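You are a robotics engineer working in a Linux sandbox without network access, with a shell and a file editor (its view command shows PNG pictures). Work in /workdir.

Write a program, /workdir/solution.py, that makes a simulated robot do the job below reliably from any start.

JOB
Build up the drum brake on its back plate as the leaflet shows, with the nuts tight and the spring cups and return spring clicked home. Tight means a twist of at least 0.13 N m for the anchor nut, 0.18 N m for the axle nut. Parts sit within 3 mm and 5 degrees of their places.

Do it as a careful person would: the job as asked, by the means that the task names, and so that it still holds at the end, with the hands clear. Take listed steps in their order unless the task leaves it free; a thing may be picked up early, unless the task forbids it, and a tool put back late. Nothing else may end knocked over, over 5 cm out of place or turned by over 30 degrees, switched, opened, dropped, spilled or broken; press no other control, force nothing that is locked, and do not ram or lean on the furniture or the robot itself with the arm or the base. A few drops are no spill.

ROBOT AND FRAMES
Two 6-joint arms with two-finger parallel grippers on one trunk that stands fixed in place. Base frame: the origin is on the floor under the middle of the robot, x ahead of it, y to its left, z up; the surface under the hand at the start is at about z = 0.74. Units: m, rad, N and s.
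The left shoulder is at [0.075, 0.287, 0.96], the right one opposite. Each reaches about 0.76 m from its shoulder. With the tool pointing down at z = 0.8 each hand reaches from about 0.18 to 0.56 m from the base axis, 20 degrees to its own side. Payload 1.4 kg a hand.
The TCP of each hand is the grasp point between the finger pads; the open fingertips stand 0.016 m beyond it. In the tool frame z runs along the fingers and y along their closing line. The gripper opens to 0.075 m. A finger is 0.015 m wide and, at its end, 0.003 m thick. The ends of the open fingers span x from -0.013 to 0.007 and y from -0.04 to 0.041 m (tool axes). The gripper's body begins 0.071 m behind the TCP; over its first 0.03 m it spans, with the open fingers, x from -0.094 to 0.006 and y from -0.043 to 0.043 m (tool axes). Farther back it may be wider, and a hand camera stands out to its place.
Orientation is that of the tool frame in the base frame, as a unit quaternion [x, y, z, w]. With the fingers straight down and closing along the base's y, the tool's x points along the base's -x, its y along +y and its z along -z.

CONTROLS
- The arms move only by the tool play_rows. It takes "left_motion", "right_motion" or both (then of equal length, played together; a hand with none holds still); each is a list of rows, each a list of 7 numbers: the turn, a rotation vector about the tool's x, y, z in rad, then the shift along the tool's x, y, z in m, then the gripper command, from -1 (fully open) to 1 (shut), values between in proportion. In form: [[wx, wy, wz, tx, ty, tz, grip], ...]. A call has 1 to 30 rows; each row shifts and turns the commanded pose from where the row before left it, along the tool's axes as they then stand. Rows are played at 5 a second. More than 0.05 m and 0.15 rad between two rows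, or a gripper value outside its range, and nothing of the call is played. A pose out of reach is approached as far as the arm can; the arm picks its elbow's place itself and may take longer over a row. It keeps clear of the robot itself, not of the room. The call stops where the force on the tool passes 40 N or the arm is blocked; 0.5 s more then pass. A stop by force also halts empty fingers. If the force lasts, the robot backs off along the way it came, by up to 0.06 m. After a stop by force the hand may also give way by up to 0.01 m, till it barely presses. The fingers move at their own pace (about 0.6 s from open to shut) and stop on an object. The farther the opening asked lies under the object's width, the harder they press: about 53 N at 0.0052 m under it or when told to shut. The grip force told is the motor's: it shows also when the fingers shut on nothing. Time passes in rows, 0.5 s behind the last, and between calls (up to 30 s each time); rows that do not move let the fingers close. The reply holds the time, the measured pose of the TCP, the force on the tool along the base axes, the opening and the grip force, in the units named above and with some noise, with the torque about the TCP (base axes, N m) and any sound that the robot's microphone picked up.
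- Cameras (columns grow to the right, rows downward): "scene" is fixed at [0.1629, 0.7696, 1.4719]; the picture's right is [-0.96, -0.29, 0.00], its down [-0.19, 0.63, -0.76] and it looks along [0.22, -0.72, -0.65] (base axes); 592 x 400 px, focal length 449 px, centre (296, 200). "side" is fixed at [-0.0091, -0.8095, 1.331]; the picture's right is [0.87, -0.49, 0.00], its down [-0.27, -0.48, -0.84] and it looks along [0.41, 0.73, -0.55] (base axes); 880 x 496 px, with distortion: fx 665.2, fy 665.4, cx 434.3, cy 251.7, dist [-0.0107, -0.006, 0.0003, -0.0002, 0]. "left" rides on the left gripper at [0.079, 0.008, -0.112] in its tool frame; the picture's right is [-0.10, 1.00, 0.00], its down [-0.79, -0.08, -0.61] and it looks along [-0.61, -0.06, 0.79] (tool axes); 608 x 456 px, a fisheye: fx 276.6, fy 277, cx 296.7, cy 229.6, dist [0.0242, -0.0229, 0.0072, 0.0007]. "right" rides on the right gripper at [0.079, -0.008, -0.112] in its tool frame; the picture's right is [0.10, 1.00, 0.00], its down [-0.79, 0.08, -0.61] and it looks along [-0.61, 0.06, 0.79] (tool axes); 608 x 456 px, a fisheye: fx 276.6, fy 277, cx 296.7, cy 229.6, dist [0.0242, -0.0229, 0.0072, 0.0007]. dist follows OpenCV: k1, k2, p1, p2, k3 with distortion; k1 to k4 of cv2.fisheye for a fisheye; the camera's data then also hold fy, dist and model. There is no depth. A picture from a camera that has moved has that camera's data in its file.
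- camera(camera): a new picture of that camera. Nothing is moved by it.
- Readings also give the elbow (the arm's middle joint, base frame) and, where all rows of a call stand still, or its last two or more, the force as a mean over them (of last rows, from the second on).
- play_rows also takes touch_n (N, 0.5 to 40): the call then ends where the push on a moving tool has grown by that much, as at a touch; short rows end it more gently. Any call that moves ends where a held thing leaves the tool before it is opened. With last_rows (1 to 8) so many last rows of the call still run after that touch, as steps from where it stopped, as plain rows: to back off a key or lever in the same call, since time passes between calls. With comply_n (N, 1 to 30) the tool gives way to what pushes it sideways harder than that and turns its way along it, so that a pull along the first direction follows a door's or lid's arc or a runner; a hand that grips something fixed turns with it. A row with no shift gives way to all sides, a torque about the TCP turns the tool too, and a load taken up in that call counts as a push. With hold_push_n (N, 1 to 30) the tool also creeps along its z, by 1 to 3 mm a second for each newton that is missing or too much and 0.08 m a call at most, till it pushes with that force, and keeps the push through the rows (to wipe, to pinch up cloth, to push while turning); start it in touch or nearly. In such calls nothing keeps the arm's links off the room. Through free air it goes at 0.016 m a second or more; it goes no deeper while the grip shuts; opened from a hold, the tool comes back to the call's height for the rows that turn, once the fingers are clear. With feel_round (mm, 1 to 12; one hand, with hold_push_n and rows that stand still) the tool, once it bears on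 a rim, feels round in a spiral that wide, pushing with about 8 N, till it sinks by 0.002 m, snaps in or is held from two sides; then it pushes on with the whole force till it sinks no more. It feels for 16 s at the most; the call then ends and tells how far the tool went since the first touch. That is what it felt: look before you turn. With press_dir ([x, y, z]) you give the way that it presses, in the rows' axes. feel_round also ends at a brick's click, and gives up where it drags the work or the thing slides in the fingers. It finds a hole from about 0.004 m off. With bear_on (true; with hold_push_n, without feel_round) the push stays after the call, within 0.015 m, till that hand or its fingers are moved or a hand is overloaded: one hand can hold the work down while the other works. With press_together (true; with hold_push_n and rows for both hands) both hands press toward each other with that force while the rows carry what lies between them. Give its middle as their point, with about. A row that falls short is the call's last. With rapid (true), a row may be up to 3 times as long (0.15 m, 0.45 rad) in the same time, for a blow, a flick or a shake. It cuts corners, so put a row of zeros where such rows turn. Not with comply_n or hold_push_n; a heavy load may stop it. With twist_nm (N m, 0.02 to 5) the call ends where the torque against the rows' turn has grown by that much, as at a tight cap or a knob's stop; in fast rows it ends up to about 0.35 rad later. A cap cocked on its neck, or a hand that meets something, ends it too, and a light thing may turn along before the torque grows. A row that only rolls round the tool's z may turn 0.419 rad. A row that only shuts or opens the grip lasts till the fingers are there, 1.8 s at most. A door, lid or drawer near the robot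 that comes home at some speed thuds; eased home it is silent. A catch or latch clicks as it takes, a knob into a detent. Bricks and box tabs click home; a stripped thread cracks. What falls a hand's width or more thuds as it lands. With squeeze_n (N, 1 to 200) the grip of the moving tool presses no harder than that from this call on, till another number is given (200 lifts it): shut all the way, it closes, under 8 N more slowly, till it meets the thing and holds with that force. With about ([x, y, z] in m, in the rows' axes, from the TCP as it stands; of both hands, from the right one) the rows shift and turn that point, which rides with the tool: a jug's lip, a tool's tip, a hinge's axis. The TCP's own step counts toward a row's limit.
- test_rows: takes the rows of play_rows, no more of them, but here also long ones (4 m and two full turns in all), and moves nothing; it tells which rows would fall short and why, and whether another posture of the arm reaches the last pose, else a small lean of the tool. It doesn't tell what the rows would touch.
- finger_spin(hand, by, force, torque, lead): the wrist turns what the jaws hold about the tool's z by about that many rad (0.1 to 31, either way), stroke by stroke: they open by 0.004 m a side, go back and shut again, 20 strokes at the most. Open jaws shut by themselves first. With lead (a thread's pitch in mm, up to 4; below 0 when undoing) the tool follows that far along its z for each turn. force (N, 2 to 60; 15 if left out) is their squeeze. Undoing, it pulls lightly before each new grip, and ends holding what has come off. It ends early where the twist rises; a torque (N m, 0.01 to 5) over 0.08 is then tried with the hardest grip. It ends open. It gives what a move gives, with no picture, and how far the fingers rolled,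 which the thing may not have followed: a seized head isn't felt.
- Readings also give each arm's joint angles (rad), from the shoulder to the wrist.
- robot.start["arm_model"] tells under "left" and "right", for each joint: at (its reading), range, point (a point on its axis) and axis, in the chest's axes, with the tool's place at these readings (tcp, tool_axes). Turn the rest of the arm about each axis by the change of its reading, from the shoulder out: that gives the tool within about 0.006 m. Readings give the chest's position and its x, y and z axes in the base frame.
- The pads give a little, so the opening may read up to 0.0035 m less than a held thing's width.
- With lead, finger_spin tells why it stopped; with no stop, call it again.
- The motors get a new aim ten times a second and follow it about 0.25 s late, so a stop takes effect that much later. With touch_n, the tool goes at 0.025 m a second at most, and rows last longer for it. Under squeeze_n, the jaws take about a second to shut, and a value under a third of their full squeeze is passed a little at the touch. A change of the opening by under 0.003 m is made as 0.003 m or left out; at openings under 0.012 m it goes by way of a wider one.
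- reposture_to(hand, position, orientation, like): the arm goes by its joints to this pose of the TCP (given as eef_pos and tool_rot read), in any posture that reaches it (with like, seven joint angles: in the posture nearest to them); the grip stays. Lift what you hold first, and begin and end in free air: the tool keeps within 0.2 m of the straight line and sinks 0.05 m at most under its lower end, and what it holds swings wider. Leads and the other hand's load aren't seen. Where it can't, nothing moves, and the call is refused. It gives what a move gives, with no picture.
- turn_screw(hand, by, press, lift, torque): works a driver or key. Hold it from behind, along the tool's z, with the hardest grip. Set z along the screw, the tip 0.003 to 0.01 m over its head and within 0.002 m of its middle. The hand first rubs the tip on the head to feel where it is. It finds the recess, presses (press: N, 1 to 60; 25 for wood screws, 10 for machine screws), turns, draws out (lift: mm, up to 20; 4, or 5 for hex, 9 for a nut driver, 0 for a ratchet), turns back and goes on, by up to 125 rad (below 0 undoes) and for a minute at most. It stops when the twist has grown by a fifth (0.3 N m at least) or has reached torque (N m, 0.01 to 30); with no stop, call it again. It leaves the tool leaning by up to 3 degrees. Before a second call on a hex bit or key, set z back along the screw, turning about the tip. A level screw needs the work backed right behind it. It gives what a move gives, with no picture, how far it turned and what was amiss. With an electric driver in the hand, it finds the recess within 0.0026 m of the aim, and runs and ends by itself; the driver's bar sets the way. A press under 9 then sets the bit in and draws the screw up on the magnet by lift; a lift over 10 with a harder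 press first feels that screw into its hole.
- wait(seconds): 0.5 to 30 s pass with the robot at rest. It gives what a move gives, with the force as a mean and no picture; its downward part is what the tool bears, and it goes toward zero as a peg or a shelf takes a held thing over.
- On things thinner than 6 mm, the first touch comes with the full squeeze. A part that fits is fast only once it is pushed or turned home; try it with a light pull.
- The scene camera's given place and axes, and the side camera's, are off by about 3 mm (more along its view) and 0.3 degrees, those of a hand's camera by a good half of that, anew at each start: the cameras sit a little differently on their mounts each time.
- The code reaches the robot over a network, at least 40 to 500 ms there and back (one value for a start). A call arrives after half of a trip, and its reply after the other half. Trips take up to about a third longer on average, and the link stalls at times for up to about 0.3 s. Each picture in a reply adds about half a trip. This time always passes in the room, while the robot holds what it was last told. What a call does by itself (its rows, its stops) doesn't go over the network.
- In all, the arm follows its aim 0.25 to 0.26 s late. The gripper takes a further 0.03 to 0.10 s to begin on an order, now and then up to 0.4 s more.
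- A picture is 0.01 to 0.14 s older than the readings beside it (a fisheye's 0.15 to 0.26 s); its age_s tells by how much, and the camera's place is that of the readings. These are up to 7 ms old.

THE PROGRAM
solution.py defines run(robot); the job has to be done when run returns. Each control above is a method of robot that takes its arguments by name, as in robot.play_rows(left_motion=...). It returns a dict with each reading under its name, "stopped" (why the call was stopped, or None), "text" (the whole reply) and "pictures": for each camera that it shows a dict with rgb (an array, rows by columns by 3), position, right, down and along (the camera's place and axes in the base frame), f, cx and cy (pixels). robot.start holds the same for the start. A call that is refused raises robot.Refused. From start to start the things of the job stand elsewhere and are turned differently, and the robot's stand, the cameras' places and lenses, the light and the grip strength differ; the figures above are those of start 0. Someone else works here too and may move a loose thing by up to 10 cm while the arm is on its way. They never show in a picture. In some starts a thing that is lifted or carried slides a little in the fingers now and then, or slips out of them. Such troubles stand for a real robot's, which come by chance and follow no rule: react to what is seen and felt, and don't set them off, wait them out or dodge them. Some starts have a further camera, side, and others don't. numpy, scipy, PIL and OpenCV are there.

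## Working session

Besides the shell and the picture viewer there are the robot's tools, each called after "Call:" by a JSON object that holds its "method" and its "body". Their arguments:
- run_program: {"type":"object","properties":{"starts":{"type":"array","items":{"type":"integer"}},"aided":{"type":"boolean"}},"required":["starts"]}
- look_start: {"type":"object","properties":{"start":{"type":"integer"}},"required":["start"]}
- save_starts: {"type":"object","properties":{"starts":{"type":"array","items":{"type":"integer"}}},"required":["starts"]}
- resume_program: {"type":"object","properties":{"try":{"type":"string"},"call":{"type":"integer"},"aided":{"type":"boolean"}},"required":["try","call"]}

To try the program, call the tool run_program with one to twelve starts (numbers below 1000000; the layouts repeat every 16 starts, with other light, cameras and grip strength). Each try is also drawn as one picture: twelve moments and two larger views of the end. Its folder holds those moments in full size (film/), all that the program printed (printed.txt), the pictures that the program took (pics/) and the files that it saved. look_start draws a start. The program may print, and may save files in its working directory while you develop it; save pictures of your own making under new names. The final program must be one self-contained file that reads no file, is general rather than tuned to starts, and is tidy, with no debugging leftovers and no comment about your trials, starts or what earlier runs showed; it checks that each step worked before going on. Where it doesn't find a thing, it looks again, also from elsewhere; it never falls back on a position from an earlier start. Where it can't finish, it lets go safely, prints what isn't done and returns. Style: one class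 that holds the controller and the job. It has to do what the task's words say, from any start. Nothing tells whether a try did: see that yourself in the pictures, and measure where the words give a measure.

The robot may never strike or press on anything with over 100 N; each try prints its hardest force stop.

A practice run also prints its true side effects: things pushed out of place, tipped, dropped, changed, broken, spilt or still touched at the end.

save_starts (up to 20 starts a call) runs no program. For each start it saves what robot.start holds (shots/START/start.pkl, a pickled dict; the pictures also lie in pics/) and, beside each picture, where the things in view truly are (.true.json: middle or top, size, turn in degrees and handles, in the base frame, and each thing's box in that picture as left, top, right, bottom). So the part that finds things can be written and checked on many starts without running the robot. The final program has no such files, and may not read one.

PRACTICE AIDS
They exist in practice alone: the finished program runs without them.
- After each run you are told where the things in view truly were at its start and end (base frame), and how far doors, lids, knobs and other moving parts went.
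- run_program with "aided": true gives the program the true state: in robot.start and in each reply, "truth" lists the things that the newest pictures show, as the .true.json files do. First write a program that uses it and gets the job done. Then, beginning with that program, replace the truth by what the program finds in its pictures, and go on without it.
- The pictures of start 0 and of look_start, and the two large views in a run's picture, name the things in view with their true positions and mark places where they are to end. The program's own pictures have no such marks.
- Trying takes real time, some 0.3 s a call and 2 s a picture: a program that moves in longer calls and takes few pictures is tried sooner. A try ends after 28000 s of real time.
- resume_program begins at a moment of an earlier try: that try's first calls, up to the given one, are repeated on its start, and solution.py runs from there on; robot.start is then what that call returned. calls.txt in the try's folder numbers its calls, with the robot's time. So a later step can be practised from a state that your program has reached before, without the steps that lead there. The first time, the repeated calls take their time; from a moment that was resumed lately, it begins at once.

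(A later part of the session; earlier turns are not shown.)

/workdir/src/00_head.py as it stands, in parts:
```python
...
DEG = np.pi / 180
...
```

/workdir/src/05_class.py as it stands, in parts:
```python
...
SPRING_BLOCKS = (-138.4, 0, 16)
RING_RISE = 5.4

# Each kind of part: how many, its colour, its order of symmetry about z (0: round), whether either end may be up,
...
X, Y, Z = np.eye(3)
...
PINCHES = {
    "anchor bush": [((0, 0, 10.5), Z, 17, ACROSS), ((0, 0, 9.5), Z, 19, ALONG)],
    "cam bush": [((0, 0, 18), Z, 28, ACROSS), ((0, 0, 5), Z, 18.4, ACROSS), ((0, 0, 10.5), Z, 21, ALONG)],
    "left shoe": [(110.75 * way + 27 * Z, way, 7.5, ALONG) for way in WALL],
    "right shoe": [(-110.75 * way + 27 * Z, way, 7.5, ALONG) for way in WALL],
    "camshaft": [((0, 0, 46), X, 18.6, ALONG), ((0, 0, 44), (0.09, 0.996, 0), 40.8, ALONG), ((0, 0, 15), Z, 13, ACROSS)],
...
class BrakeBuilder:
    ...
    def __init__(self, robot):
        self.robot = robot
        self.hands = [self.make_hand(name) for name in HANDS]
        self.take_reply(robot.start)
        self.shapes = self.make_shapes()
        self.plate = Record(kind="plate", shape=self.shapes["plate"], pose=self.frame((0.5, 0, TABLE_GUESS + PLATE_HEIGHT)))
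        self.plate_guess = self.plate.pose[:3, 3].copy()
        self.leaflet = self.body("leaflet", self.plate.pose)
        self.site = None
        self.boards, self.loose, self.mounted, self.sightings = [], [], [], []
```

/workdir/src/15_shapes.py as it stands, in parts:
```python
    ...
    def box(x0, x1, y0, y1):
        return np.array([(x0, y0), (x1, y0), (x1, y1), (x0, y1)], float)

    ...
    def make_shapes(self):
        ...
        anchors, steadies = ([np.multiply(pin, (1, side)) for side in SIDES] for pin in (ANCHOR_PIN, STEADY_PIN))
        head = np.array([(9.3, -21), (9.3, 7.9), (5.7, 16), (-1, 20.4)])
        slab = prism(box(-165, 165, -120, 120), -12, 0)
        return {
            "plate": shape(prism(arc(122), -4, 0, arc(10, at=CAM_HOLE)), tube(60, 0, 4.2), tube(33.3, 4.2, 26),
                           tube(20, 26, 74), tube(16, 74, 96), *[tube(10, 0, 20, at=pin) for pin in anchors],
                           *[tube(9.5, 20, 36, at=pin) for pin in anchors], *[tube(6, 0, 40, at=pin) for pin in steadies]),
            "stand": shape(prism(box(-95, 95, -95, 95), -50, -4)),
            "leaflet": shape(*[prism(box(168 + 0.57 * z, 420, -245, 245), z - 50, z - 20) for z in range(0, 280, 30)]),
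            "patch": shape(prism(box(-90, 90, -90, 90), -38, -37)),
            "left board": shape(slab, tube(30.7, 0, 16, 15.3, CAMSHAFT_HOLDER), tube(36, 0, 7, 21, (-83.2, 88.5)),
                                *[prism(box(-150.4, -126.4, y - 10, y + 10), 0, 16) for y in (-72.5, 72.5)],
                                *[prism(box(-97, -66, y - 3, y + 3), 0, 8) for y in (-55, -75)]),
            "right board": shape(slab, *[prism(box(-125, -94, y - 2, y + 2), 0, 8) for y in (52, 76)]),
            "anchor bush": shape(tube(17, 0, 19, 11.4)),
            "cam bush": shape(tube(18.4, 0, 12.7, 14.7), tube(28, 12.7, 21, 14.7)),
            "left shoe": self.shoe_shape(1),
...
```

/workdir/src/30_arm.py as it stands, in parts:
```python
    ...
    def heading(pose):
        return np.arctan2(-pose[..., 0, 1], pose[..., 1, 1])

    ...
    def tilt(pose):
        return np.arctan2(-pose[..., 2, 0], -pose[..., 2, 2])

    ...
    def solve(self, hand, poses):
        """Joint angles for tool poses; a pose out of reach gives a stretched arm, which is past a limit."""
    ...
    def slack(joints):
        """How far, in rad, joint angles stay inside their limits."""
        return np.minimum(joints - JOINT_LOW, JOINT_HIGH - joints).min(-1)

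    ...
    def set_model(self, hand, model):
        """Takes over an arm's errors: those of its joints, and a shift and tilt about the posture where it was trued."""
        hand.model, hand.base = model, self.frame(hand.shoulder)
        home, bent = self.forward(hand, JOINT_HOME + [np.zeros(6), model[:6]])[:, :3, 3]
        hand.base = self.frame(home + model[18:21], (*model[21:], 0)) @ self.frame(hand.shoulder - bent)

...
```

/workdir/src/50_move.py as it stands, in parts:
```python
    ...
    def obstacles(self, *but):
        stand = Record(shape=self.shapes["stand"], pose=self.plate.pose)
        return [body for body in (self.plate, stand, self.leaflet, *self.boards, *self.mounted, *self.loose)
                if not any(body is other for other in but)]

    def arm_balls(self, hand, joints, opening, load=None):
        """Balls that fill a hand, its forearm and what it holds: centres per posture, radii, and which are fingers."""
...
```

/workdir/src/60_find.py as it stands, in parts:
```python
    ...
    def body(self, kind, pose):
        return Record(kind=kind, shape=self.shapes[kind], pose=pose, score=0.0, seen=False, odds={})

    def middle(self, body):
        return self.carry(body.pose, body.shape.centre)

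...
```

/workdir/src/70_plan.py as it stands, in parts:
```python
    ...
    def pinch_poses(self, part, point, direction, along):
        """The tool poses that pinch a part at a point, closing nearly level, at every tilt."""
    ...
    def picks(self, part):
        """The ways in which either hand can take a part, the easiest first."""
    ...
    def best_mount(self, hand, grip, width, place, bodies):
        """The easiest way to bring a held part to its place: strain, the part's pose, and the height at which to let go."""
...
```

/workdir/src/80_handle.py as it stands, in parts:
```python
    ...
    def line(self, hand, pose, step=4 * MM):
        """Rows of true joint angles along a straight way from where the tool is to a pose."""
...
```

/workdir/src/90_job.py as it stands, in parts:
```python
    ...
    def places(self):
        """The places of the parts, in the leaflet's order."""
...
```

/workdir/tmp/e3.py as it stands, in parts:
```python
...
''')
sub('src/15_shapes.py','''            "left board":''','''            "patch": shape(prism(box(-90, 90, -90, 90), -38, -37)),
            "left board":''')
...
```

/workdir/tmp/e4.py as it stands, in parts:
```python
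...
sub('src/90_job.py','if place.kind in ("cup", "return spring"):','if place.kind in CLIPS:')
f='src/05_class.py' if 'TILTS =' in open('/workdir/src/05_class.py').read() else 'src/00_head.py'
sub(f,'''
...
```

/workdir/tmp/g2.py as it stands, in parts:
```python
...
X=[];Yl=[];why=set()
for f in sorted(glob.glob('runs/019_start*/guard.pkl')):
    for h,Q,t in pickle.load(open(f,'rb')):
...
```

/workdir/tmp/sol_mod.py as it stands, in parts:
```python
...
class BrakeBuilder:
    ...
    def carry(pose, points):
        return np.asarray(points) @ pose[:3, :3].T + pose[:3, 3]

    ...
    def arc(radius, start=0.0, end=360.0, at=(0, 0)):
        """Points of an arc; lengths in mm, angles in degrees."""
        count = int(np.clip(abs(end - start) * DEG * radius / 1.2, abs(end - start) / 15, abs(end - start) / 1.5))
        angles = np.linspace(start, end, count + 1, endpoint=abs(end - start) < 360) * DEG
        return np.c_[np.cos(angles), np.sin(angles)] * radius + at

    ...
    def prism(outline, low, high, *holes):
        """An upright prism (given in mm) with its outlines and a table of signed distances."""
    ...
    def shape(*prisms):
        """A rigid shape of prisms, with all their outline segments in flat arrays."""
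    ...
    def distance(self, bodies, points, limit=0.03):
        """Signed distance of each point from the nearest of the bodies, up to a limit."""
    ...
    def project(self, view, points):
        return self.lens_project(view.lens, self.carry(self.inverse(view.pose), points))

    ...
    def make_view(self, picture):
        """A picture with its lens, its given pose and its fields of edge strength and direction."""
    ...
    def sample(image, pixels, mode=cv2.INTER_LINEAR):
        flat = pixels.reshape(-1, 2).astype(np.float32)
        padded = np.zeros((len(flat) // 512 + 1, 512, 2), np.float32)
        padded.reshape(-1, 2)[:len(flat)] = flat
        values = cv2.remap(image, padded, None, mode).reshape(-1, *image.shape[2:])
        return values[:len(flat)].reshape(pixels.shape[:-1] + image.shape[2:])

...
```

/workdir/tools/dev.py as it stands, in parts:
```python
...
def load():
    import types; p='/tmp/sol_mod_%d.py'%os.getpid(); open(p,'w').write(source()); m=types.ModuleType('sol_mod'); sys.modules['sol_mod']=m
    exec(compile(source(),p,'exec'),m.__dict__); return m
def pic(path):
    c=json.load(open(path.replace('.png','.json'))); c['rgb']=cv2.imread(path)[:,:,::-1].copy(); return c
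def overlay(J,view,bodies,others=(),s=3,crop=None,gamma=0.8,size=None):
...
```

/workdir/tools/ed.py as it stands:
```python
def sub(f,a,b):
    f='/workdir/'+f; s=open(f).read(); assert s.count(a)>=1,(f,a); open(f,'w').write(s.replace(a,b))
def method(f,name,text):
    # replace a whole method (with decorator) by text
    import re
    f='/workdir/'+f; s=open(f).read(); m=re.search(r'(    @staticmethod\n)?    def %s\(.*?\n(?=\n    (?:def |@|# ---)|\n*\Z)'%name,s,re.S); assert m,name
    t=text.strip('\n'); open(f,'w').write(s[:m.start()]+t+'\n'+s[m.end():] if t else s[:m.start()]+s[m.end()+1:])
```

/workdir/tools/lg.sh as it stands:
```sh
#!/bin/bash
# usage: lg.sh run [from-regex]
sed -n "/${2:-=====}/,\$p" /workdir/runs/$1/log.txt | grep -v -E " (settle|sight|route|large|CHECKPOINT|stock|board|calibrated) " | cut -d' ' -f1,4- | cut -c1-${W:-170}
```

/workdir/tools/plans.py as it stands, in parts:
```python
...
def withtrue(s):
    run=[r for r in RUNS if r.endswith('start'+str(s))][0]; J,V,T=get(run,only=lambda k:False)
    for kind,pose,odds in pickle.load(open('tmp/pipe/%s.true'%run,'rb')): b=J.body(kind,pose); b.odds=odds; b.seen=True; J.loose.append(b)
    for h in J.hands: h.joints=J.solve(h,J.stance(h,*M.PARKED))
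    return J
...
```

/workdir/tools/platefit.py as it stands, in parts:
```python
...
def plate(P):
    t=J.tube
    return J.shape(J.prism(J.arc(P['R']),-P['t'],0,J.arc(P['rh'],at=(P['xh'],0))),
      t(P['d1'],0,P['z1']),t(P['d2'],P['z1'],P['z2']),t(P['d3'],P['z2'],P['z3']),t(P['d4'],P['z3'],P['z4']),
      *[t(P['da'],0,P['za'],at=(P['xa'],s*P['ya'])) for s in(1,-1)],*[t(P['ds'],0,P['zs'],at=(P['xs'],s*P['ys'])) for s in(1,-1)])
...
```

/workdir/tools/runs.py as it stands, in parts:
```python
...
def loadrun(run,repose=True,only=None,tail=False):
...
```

```bash
cd /workdir; W=150 tools/lg.sh 018_start52 '===== 18' | head -36; python - <<'E'
import cv2,glob
a=cv2.imread('shots/5/pics/000_scene.png'); b=cv2.imread(glob.glob('shots/5/pics/000_side.png')[0]) if glob.glob('shots/5/pics/000_side.png') else a
c=cv2.imread('shots/4/pics/000_scene.png'); d=cv2.imread('shots/7/pics/000_scene.png')
import numpy as np
f=lambda i:cv2.resize(i,(888,600),interpolation=cv2.INTER_CUBIC)
cv2.imwrite('tmp/m.png',np.vstack([np.hstack([f(a),f(b)]),np.hstack([f(c),f(d)])]))
E
```

```text
135 ===== 18 axle nut
139 inspected axle nut [0.5078 -0.3337 0.7583] 1.48e-06 0.555 axle nut/0:0.56 anchor bush/0:0.37 anchor bush/0:0.37
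139 plan axle nut ('right', 0.52, 0) True
141 resight axle nut 0.447 [-0.4043 0.3444 0.2971]
144 shut right 24 22.9 55.1
147 held axle nut [0.58 0.53 0.48 0.44 0.13 0.17] [-0.47 0.19 0.07 0.06 -0.07 -0.11]
156 inspected axle nut [0.4665 -0.3352 0.7582] 0 0.544 axle nut/0:0.54 anchor bush/0:0.36 anchor bush/0:0.35
156 plan axle nut ('right', 0.52, 0) True
158 resight axle nut 0.504 [-0.081 0.0343 0.8067]
161 shut right 24 22.9 54.7
164 held axle nut [0.50 0.45 0.39 0.38 0.08 0.13] [-0.02 0.25 0.41 -0.01 0.17 -0.00]
174 inspected axle nut [0.4669 -0.3352 0.7582] 0 0.546 axle nut/0:0.55 anchor bush/0:0.37 anchor bush/0:0.36
174 plan axle nut ('right', 0.52, 0) True
176 resight axle nut 0.462 [-0.4756 0.1563 0.2873]
180 shut right 24 22.9 54.6
183 held axle nut [0.53 0.48 0.45 0.42 0.14 0.15] [-0.43 0.22 -0.02 -0.07 0.10 -0.07]
192 inspected axle nut [0.4661 -0.3354 0.7582] 0 0.539 axle nut/0:0.53 anchor bush/0:0.36 anchor bush/0:0.36
192 plan axle nut ('right', 0.52, 0) True
194 resight axle nut 0.458 [-0.5664 -0.4613 0.5289]
197 shut right 24 22.9 54.6
200 held axle nut [0.53 0.48 0.43 0.39 0.11 0.17] [-0.66 0.23 0.12 0.17 0.15 -0.02]
209 inspected axle nut [0.4676 -0.3349 0.7585] 8.54e-07 0.554 axle nut/0:0.55 anchor bush/0:0.37 anchor bush/0:0.37
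209 plan axle nut ('right', 0.52, 0) True
211 resight axle nut 0.46 [-0.8157 0.3116 0.3811]
215 shut right 24 22.9 55.4
218 held axle nut [0.58 0.53 0.49 0.49 0.12 0.18] [-0.39 0.18 0.15 -0.06 0.46 -0.04]
228 inspected axle nut [0.4664 -0.3347 0.7585] 0 0.555 axle nut/0:0.55 anchor bush/0:0.37 anchor bush/0:0.37
228 plan axle nut ('right', 0.52, 0) True
231 resight axle nut 0.467 [-0.7466 0.1913 0.4684]
235 shut right 24 22.9 54.9
241 held axle nut [0.49 0.44 0.37 0.36 0.11 0.13] [-1.05 0.21 0.15 -0.03 0.17 -0.10]
250 inspected axle nut [0.4658 -0.335 0.7583] 1.48e-06 0.533 axle nut/0:0.53 anchor bush/0:0.37 anchor bush/0:0.37
250 plan axle nut ('right', 0.52, 0) True
252 resight axle nut 0.442 [-0.4178 -0.0247 0.3806]
257 shut right 24 22.9 55.4
261 held axle nut [0.50 0.45 0.39 0.34 0.08 0.14] [-0.19 0.16 -0.20 -0.03 -0.03 -0.10]
```

View /workdir/tmp/m.png

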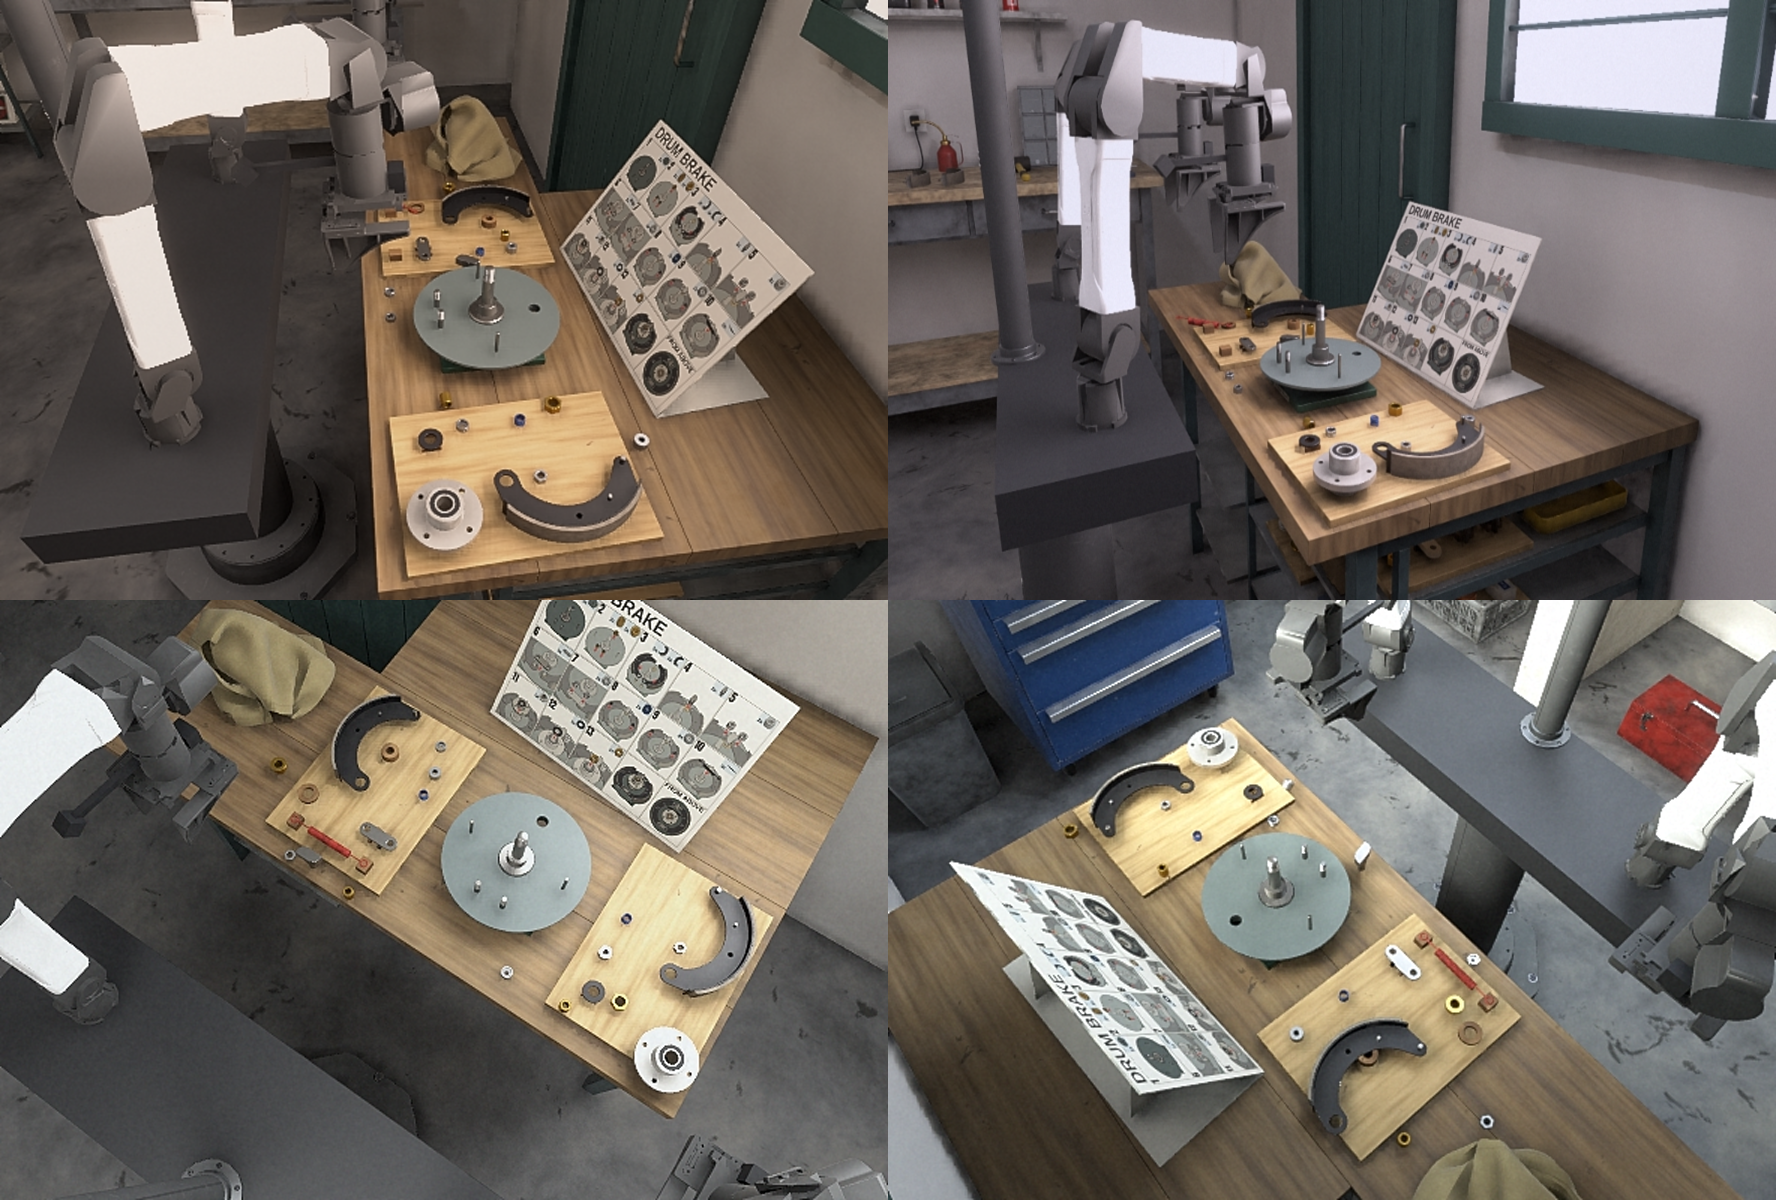

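```bash
cd /workdir; export OMP_NUM_THREADS=1 OPENBLAS_NUM_THREADS=1; cat tools/runs.py; cat > tmp/p3.py <<'E'
import sys; sys.path.insert(0,'/workdir/tools')
from plans import *
S=pickle.load(open('runs/018_start52/state.pkl','rb')); J=withtrue('36'); k=[k for k in S['kept'] if k['n']>=158][0]
J.plate.pose=S['plate']; J.leaflet.pose=S['plate'].copy(); J.boards=[J.body(*b) for b in S['boards']]; J.loose=[J.body(a,b) for a,b,c in k['loose']]; J.mounted=[J.body(*b) for b in k['mounted']]
for h in J.hands: J.set_model(h,S['hands'][h.name][0])
p=list(J.places())[18]; part=min(J.loose,key=lambda b:np.linalg.norm(J.middle(b)-[.4665,-.335,.758])); print(part.kind,J.heading(part.pose)/DEG)
print([(b.kind,((J.middle(b)-J.middle(part))*1e3).round()) for b in sorted(J.loose,key=lambda b:np.linalg.norm(J.middle(b)-J.middle(part)))[1:4]])
by={}
for q in J.picks(part): by.setdefault((q.hand.name,round(J.tilt(q.pose)/DEG)),q)
print(' '.join('%s t%d:%.1f/%.1f'%(t[0][0],t[1],q.strain,J.best_mount(q.hand,q.grip,q.width,p,J.obstacles(part))[0]) for t,q in sorted(by.items())))
E
python tmp/p3.py
```

```text
import sys; sys.path.insert(0,'/workdir/tools')
from dev import *
M=load(); R=M.Record; MM=1e-3; DEG=np.pi/180
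class Stub:
    def __init__(s): s.start=pickle.load(open('/workdir/shots/0/start.pkl','rb'))
class Job(M.BrakeBuilder):
    def note(s,*a):
        if s.verbose: print(*[np.round(x,3) if isinstance(x,(float,np.ndarray,np.floating)) else x for x in a])
    def keep(s,v): pass
    verbose=False
_sh=None
def loadrun(run,repose=True,only=None,tail=False):
    global _sh
    if _sh is not None: Job.make_shapes=lambda s:_sh
    J=Job(Stub()); _sh=J.shapes; st=pickle.load(open(run+'/state.pkl','rb')); J.plate.pose=J.leaflet.pose=st['plate']; J.plate_guess=st['plate'][:3,3].copy(); H={h.name:h for h in J.hands}
    for n,h in H.items():
        h.model,h.mount=st['hands'][n]
        if len(h.model)>18: J.set_model(h,np.r_[h.model,np.zeros(23-len(h.model))])
    J.sightings=[R(**{**x,'hand':H[x['hand']]}) for x in st['sightings']]
    V=[]; T={}; J.boards=[J.body(*b) for b in st.get('boards',[])]
    F=sorted([f for f in glob.glob(run+'/pics/*.png') if f.endswith(('left.png','right.png')) and not os.path.basename(f).startswith('000')],key=lambda f:int(os.path.basename(f).split('_')[0]))
    for k,f in zip(st['kept'],F[len(F)-len(st['kept']):] if tail else F):
        assert k['hand'] in f; f=[f]
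        if only and not only(k): continue
        v=J.make_view(pic(f[0])); v.__dict__.update(k); v.hand=H[k['hand']]; v.lit=v.free.copy(); J.mask_gripper(v); v.f=f[0]
        if repose: J.repose(v)
        V.append(v); t=k['truth']
        for t in (t['things'] if isinstance(t,dict) else t or []): T[t['name'],tuple(t['centre'])]=t
    return J,V,list(T.values())
def zoom(J,v,c,half,px=300,gamma=0.8):
    # perspective crop looking at point c, up = world z
    d=c-v.pose[:3,3]; d/=np.linalg.norm(d); r=np.cross(d,[0,0,1]); r/=np.linalg.norm(r); u=np.cross(d,r); a=np.linspace(-half,half,px); A,B=np.meshgrid(a,a)
    im=J.sample(v.rgb,J.project(v,c+A[...,None]*r+B[...,None]*u),cv2.INTER_CUBIC)[:,:,::-1]
    return (255*(im/255.)**gamma).astype(np.uint8)
def ortho(J,v,pose,x0,x1,y0,y1,z=0,ppm=4,grid=10,gamma=0.8):
    # top view in the frame 'pose' (mm); x up, y left
    xs=np.arange(x1,x0,-1/ppm); ys=np.arange(y1,y0,-1/ppm); Y,X=np.meshgrid(ys,xs)
    im=J.sample(v.rgb,J.project(v,J.carry(pose,np.stack([X,Y,0*X+z],-1)*MM)),cv2.INTER_CUBIC)[:,:,::-1]
    im=(255*(im/255.)**gamma).astype(np.uint8).copy()
    if grid:
        for x in range(int(np.ceil(x0/grid))*grid,int(x1)+1,grid):
            for y in range(int(np.ceil(y0/grid))*grid,int(y1)+1,grid):
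                cv2.circle(im,(int(round((y1-y)*ppm)),int(round((x1-x)*ppm))),2 if x%50==0 and y%50==0 else 1,(0,255,255),-1)
            if x%(2*grid)==0: cv2.putText(im,str(x),(0,int((x1-x)*ppm)+4),0,.4,(0,0,255),1)
        for y in range(int(np.ceil(y0/grid))*grid,int(y1)+1,grid):
            if y%(2*grid)==0: cv2.putText(im,str(y),(int((y1-y)*ppm)-10,10),0,.4,(0,0,255),1)
    return im
def withfound(s,only=lambda k:k['tag']=='survey'):
    J,V,T=loadrun('runs/009_start%d'%s,only=only); f=pickle.load(open('tmp/found%d.pkl'%s,'rb'))
    J.boards=[J.body(*b) for b in f['boards']]; J.loose=[J.body(*b[:2]) for b in f['B'][:5]]
    for h,m in zip(J.hands,f['models']): h.model=m
    for v in V: J.repose(v)
    for v,p in zip([v for v in V if v.tag=='survey'],f['poses']): v.pose=p
    return J,V,T
axle nut 25.984806736764373
[('anchor bush', array([-16.,  71.,   5.])), ('roller', array([95., 61.,  1.])), ('roller', array([ -59., -142.,   -8.]))]
r t-15:1.0/inf r t-10:0.9/inf r t-5:0.7/inf r t0:0.5/inf r t5:0.6/inf r t10:0.7/inf r t15:0.8/inf r t20:0.9/inf r t25:1.0/inf
```

```bash
cd /workdir; export OMP_NUM_THREADS=1 OPENBLAS_NUM_THREADS=1; cat >> tmp/p3.py <<'E'
h=J.hands[1]
for point,d,w,al in M.PINCHES[part.kind][:3]:
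    P=J.pinch_poses(part,point,d,al); P=P[np.abs(J.tilt(P)/DEG-35)<1]
    for pose in P:
        Q=J.solve(h,pose[None]); c,r,f=J.arm_balls(h,Q,.035); gs=[((J.distance([b],c,.08)-r).min()*1e3,b.kind if hasattr(b,'kind') else 'stand',J.middle(b).round(3)) for b in J.obstacles(part)]
        print(round(J.heading(pose)/DEG),J.slack(Q).round(2),min(gs,key=lambda g:g[0]))
E
python tmp/p3.py | tail -6
```

```text
-64 [0.96] (np.float64(-0.2409592909879744), 'right board', array([ 0.606, -0.356,  0.751]))
116 [-0.28] (np.float64(-0.24095929494769583), 'right board', array([ 0.606, -0.356,  0.751]))
-4 [0.8] (np.float64(-0.24095929896958976), 'right board', array([ 0.606, -0.356,  0.751]))
176 [-1.07] (np.float64(-0.24095930241050398), 'right board', array([ 0.606, -0.356,  0.751]))
56 [0.91] (np.float64(-0.2409593152777668), 'right board', array([ 0.606, -0.356,  0.751]))
-124 [-0.24] (np.float64(-0.24095931475929264), 'right board', array([ 0.606, -0.356,  0.751]))
```

```bash
cd /workdir; export OMP_NUM_THREADS=1 OPENBLAS_NUM_THREADS=1; cat > tmp/r1.py <<'E'
import sys; sys.path.insert(0,'/workdir/tools')
from runs import *
out=[]
for run in sorted(glob.glob('runs/019_start*')):
    J,V,T=loadrun(run,only=lambda k:k['tag']=='survey' and k['n']<45)
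    xs=np.arange(.3,-.26,-.0035); ys=np.arange(.78,-.62,-.0035); Y,X=np.meshgrid(ys,xs); P=J.carry(J.plate.pose,np.stack([X,Y,0*X-.045],-1))
    best=np.zeros(X.shape); im=np.zeros(X.shape+(3,),np.uint8)
    for v in V:
        px=J.project(v,P); d=v.pose[:3,3]-P; w=d[...,2]/np.linalg.norm(d,axis=-1)*J.sample(v.free,px,cv2.INTER_NEAREST); s=w>best; im[s]=J.sample(v.rgb,px)[s][:,::-1]; best=np.maximum(best,w)
    for y in (.4,.5,.6,-.4,-.5): u=int((.78-y)/.0035); cv2.line(im,(u,0),(u,8),(0,255,255),1); cv2.line(im,(u,150),(u,160),(0,255,255),1)
    cv2.putText(im,'L%d'%(int(run.split('start')[1])%16),(3,14),0,.5,(0,0,255),2); out.append(im)
cv2.imwrite('tmp/m.png',np.vstack([np.hstack(out[i:i+3]) for i in range(0,12,3)]))
E
python tmp/r1.py
```

```text
(no output)
```

View /workdir/tmp/m.png

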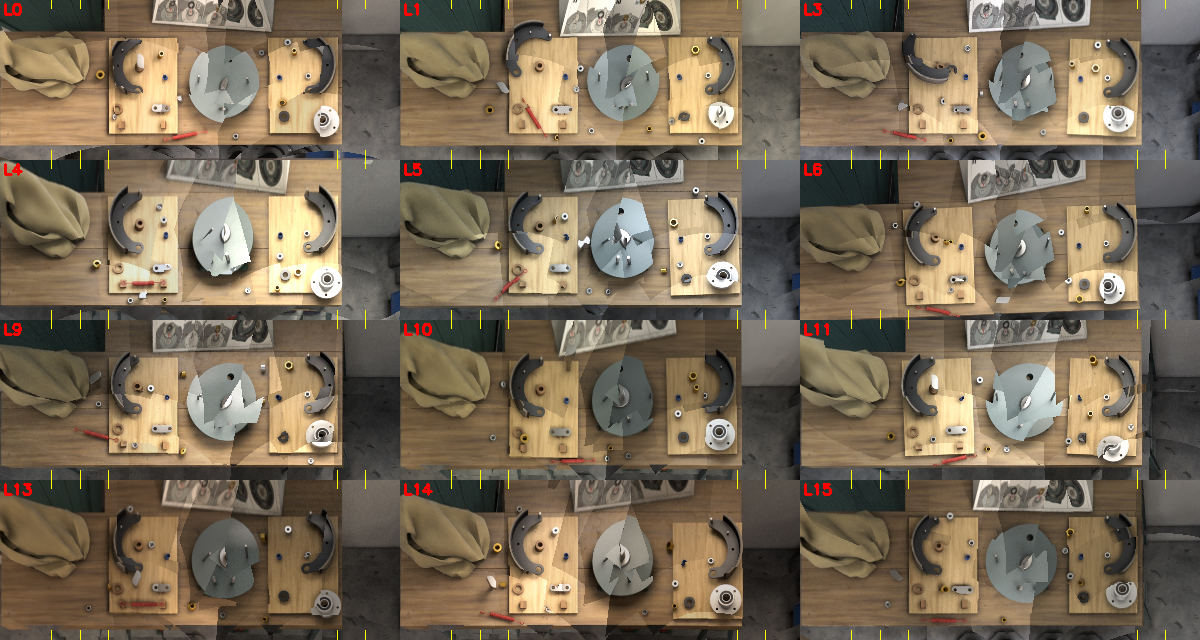

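```bash
cd /workdir; export OMP_NUM_THREADS=1 OPENBLAS_NUM_THREADS=1; python - <<'E'
import sys; sys.path.insert(0,'tools')
from ed import *
sub('src/15_shapes.py','''"leaflet": shape(*[prism(box(168 + 0.57 * z, 420, -245, 245), z - 50, z - 20) for z in range(0, 280, 30)]),''',
'''"surroundings": shape(*[prism(box(168 + 0.57 * z, 420, -205, 222), z - 50, z - 20) for z in range(0, 280, 30)],
                                  *[prism(arc(radius, at=(62, 580)), z - 50, z - 25) for z, radius in RAG_HEAP]),''')
sub('src/05_class.py','RING_RISE = 5.4','RING_RISE = 5.4\nRAG_HEAP = ((0, 110), (25, 102), (50, 85), (75, 60))')
import glob
for f in glob.glob('src/*.py')+glob.glob('tools/*.py'):
    s=open(f).read(); t=s.replace('self.body("leaflet"','self.body("surroundings"').replace('self.leaflet','self.surroundings').replace('J.leaflet','J.surroundings')
    if t!=s: open(f,'w').write(t)
E
cat > tmp/r2.py <<'E'
import sys; sys.path.insert(0,'/workdir/tools')
from runs import *
out=[]
for run,cam in (('019_start53','side'),('019_start53','scene'),('019_start52','scene'),('019_start57','scene')):
    run='runs/'+run; J,V,T=loadrun(run,only=lambda k:False); s=int(run.split('start')[1])%16
    v=J.make_view(pic('shots/%d/pics/000_%s.png'%(s,cam))); out.append(cv2.resize(overlay(J,v,[J.surroundings],s=2,crop=(0,0,v.rgb.shape[1],v.rgb.shape[0])),(800,520)))
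cv2.imwrite('tmp/m.png',np.vstack([np.hstack(out[:2]),np.hstack(out[2:])]))
E
python tmp/r2.py
```

```text
(no output)
```

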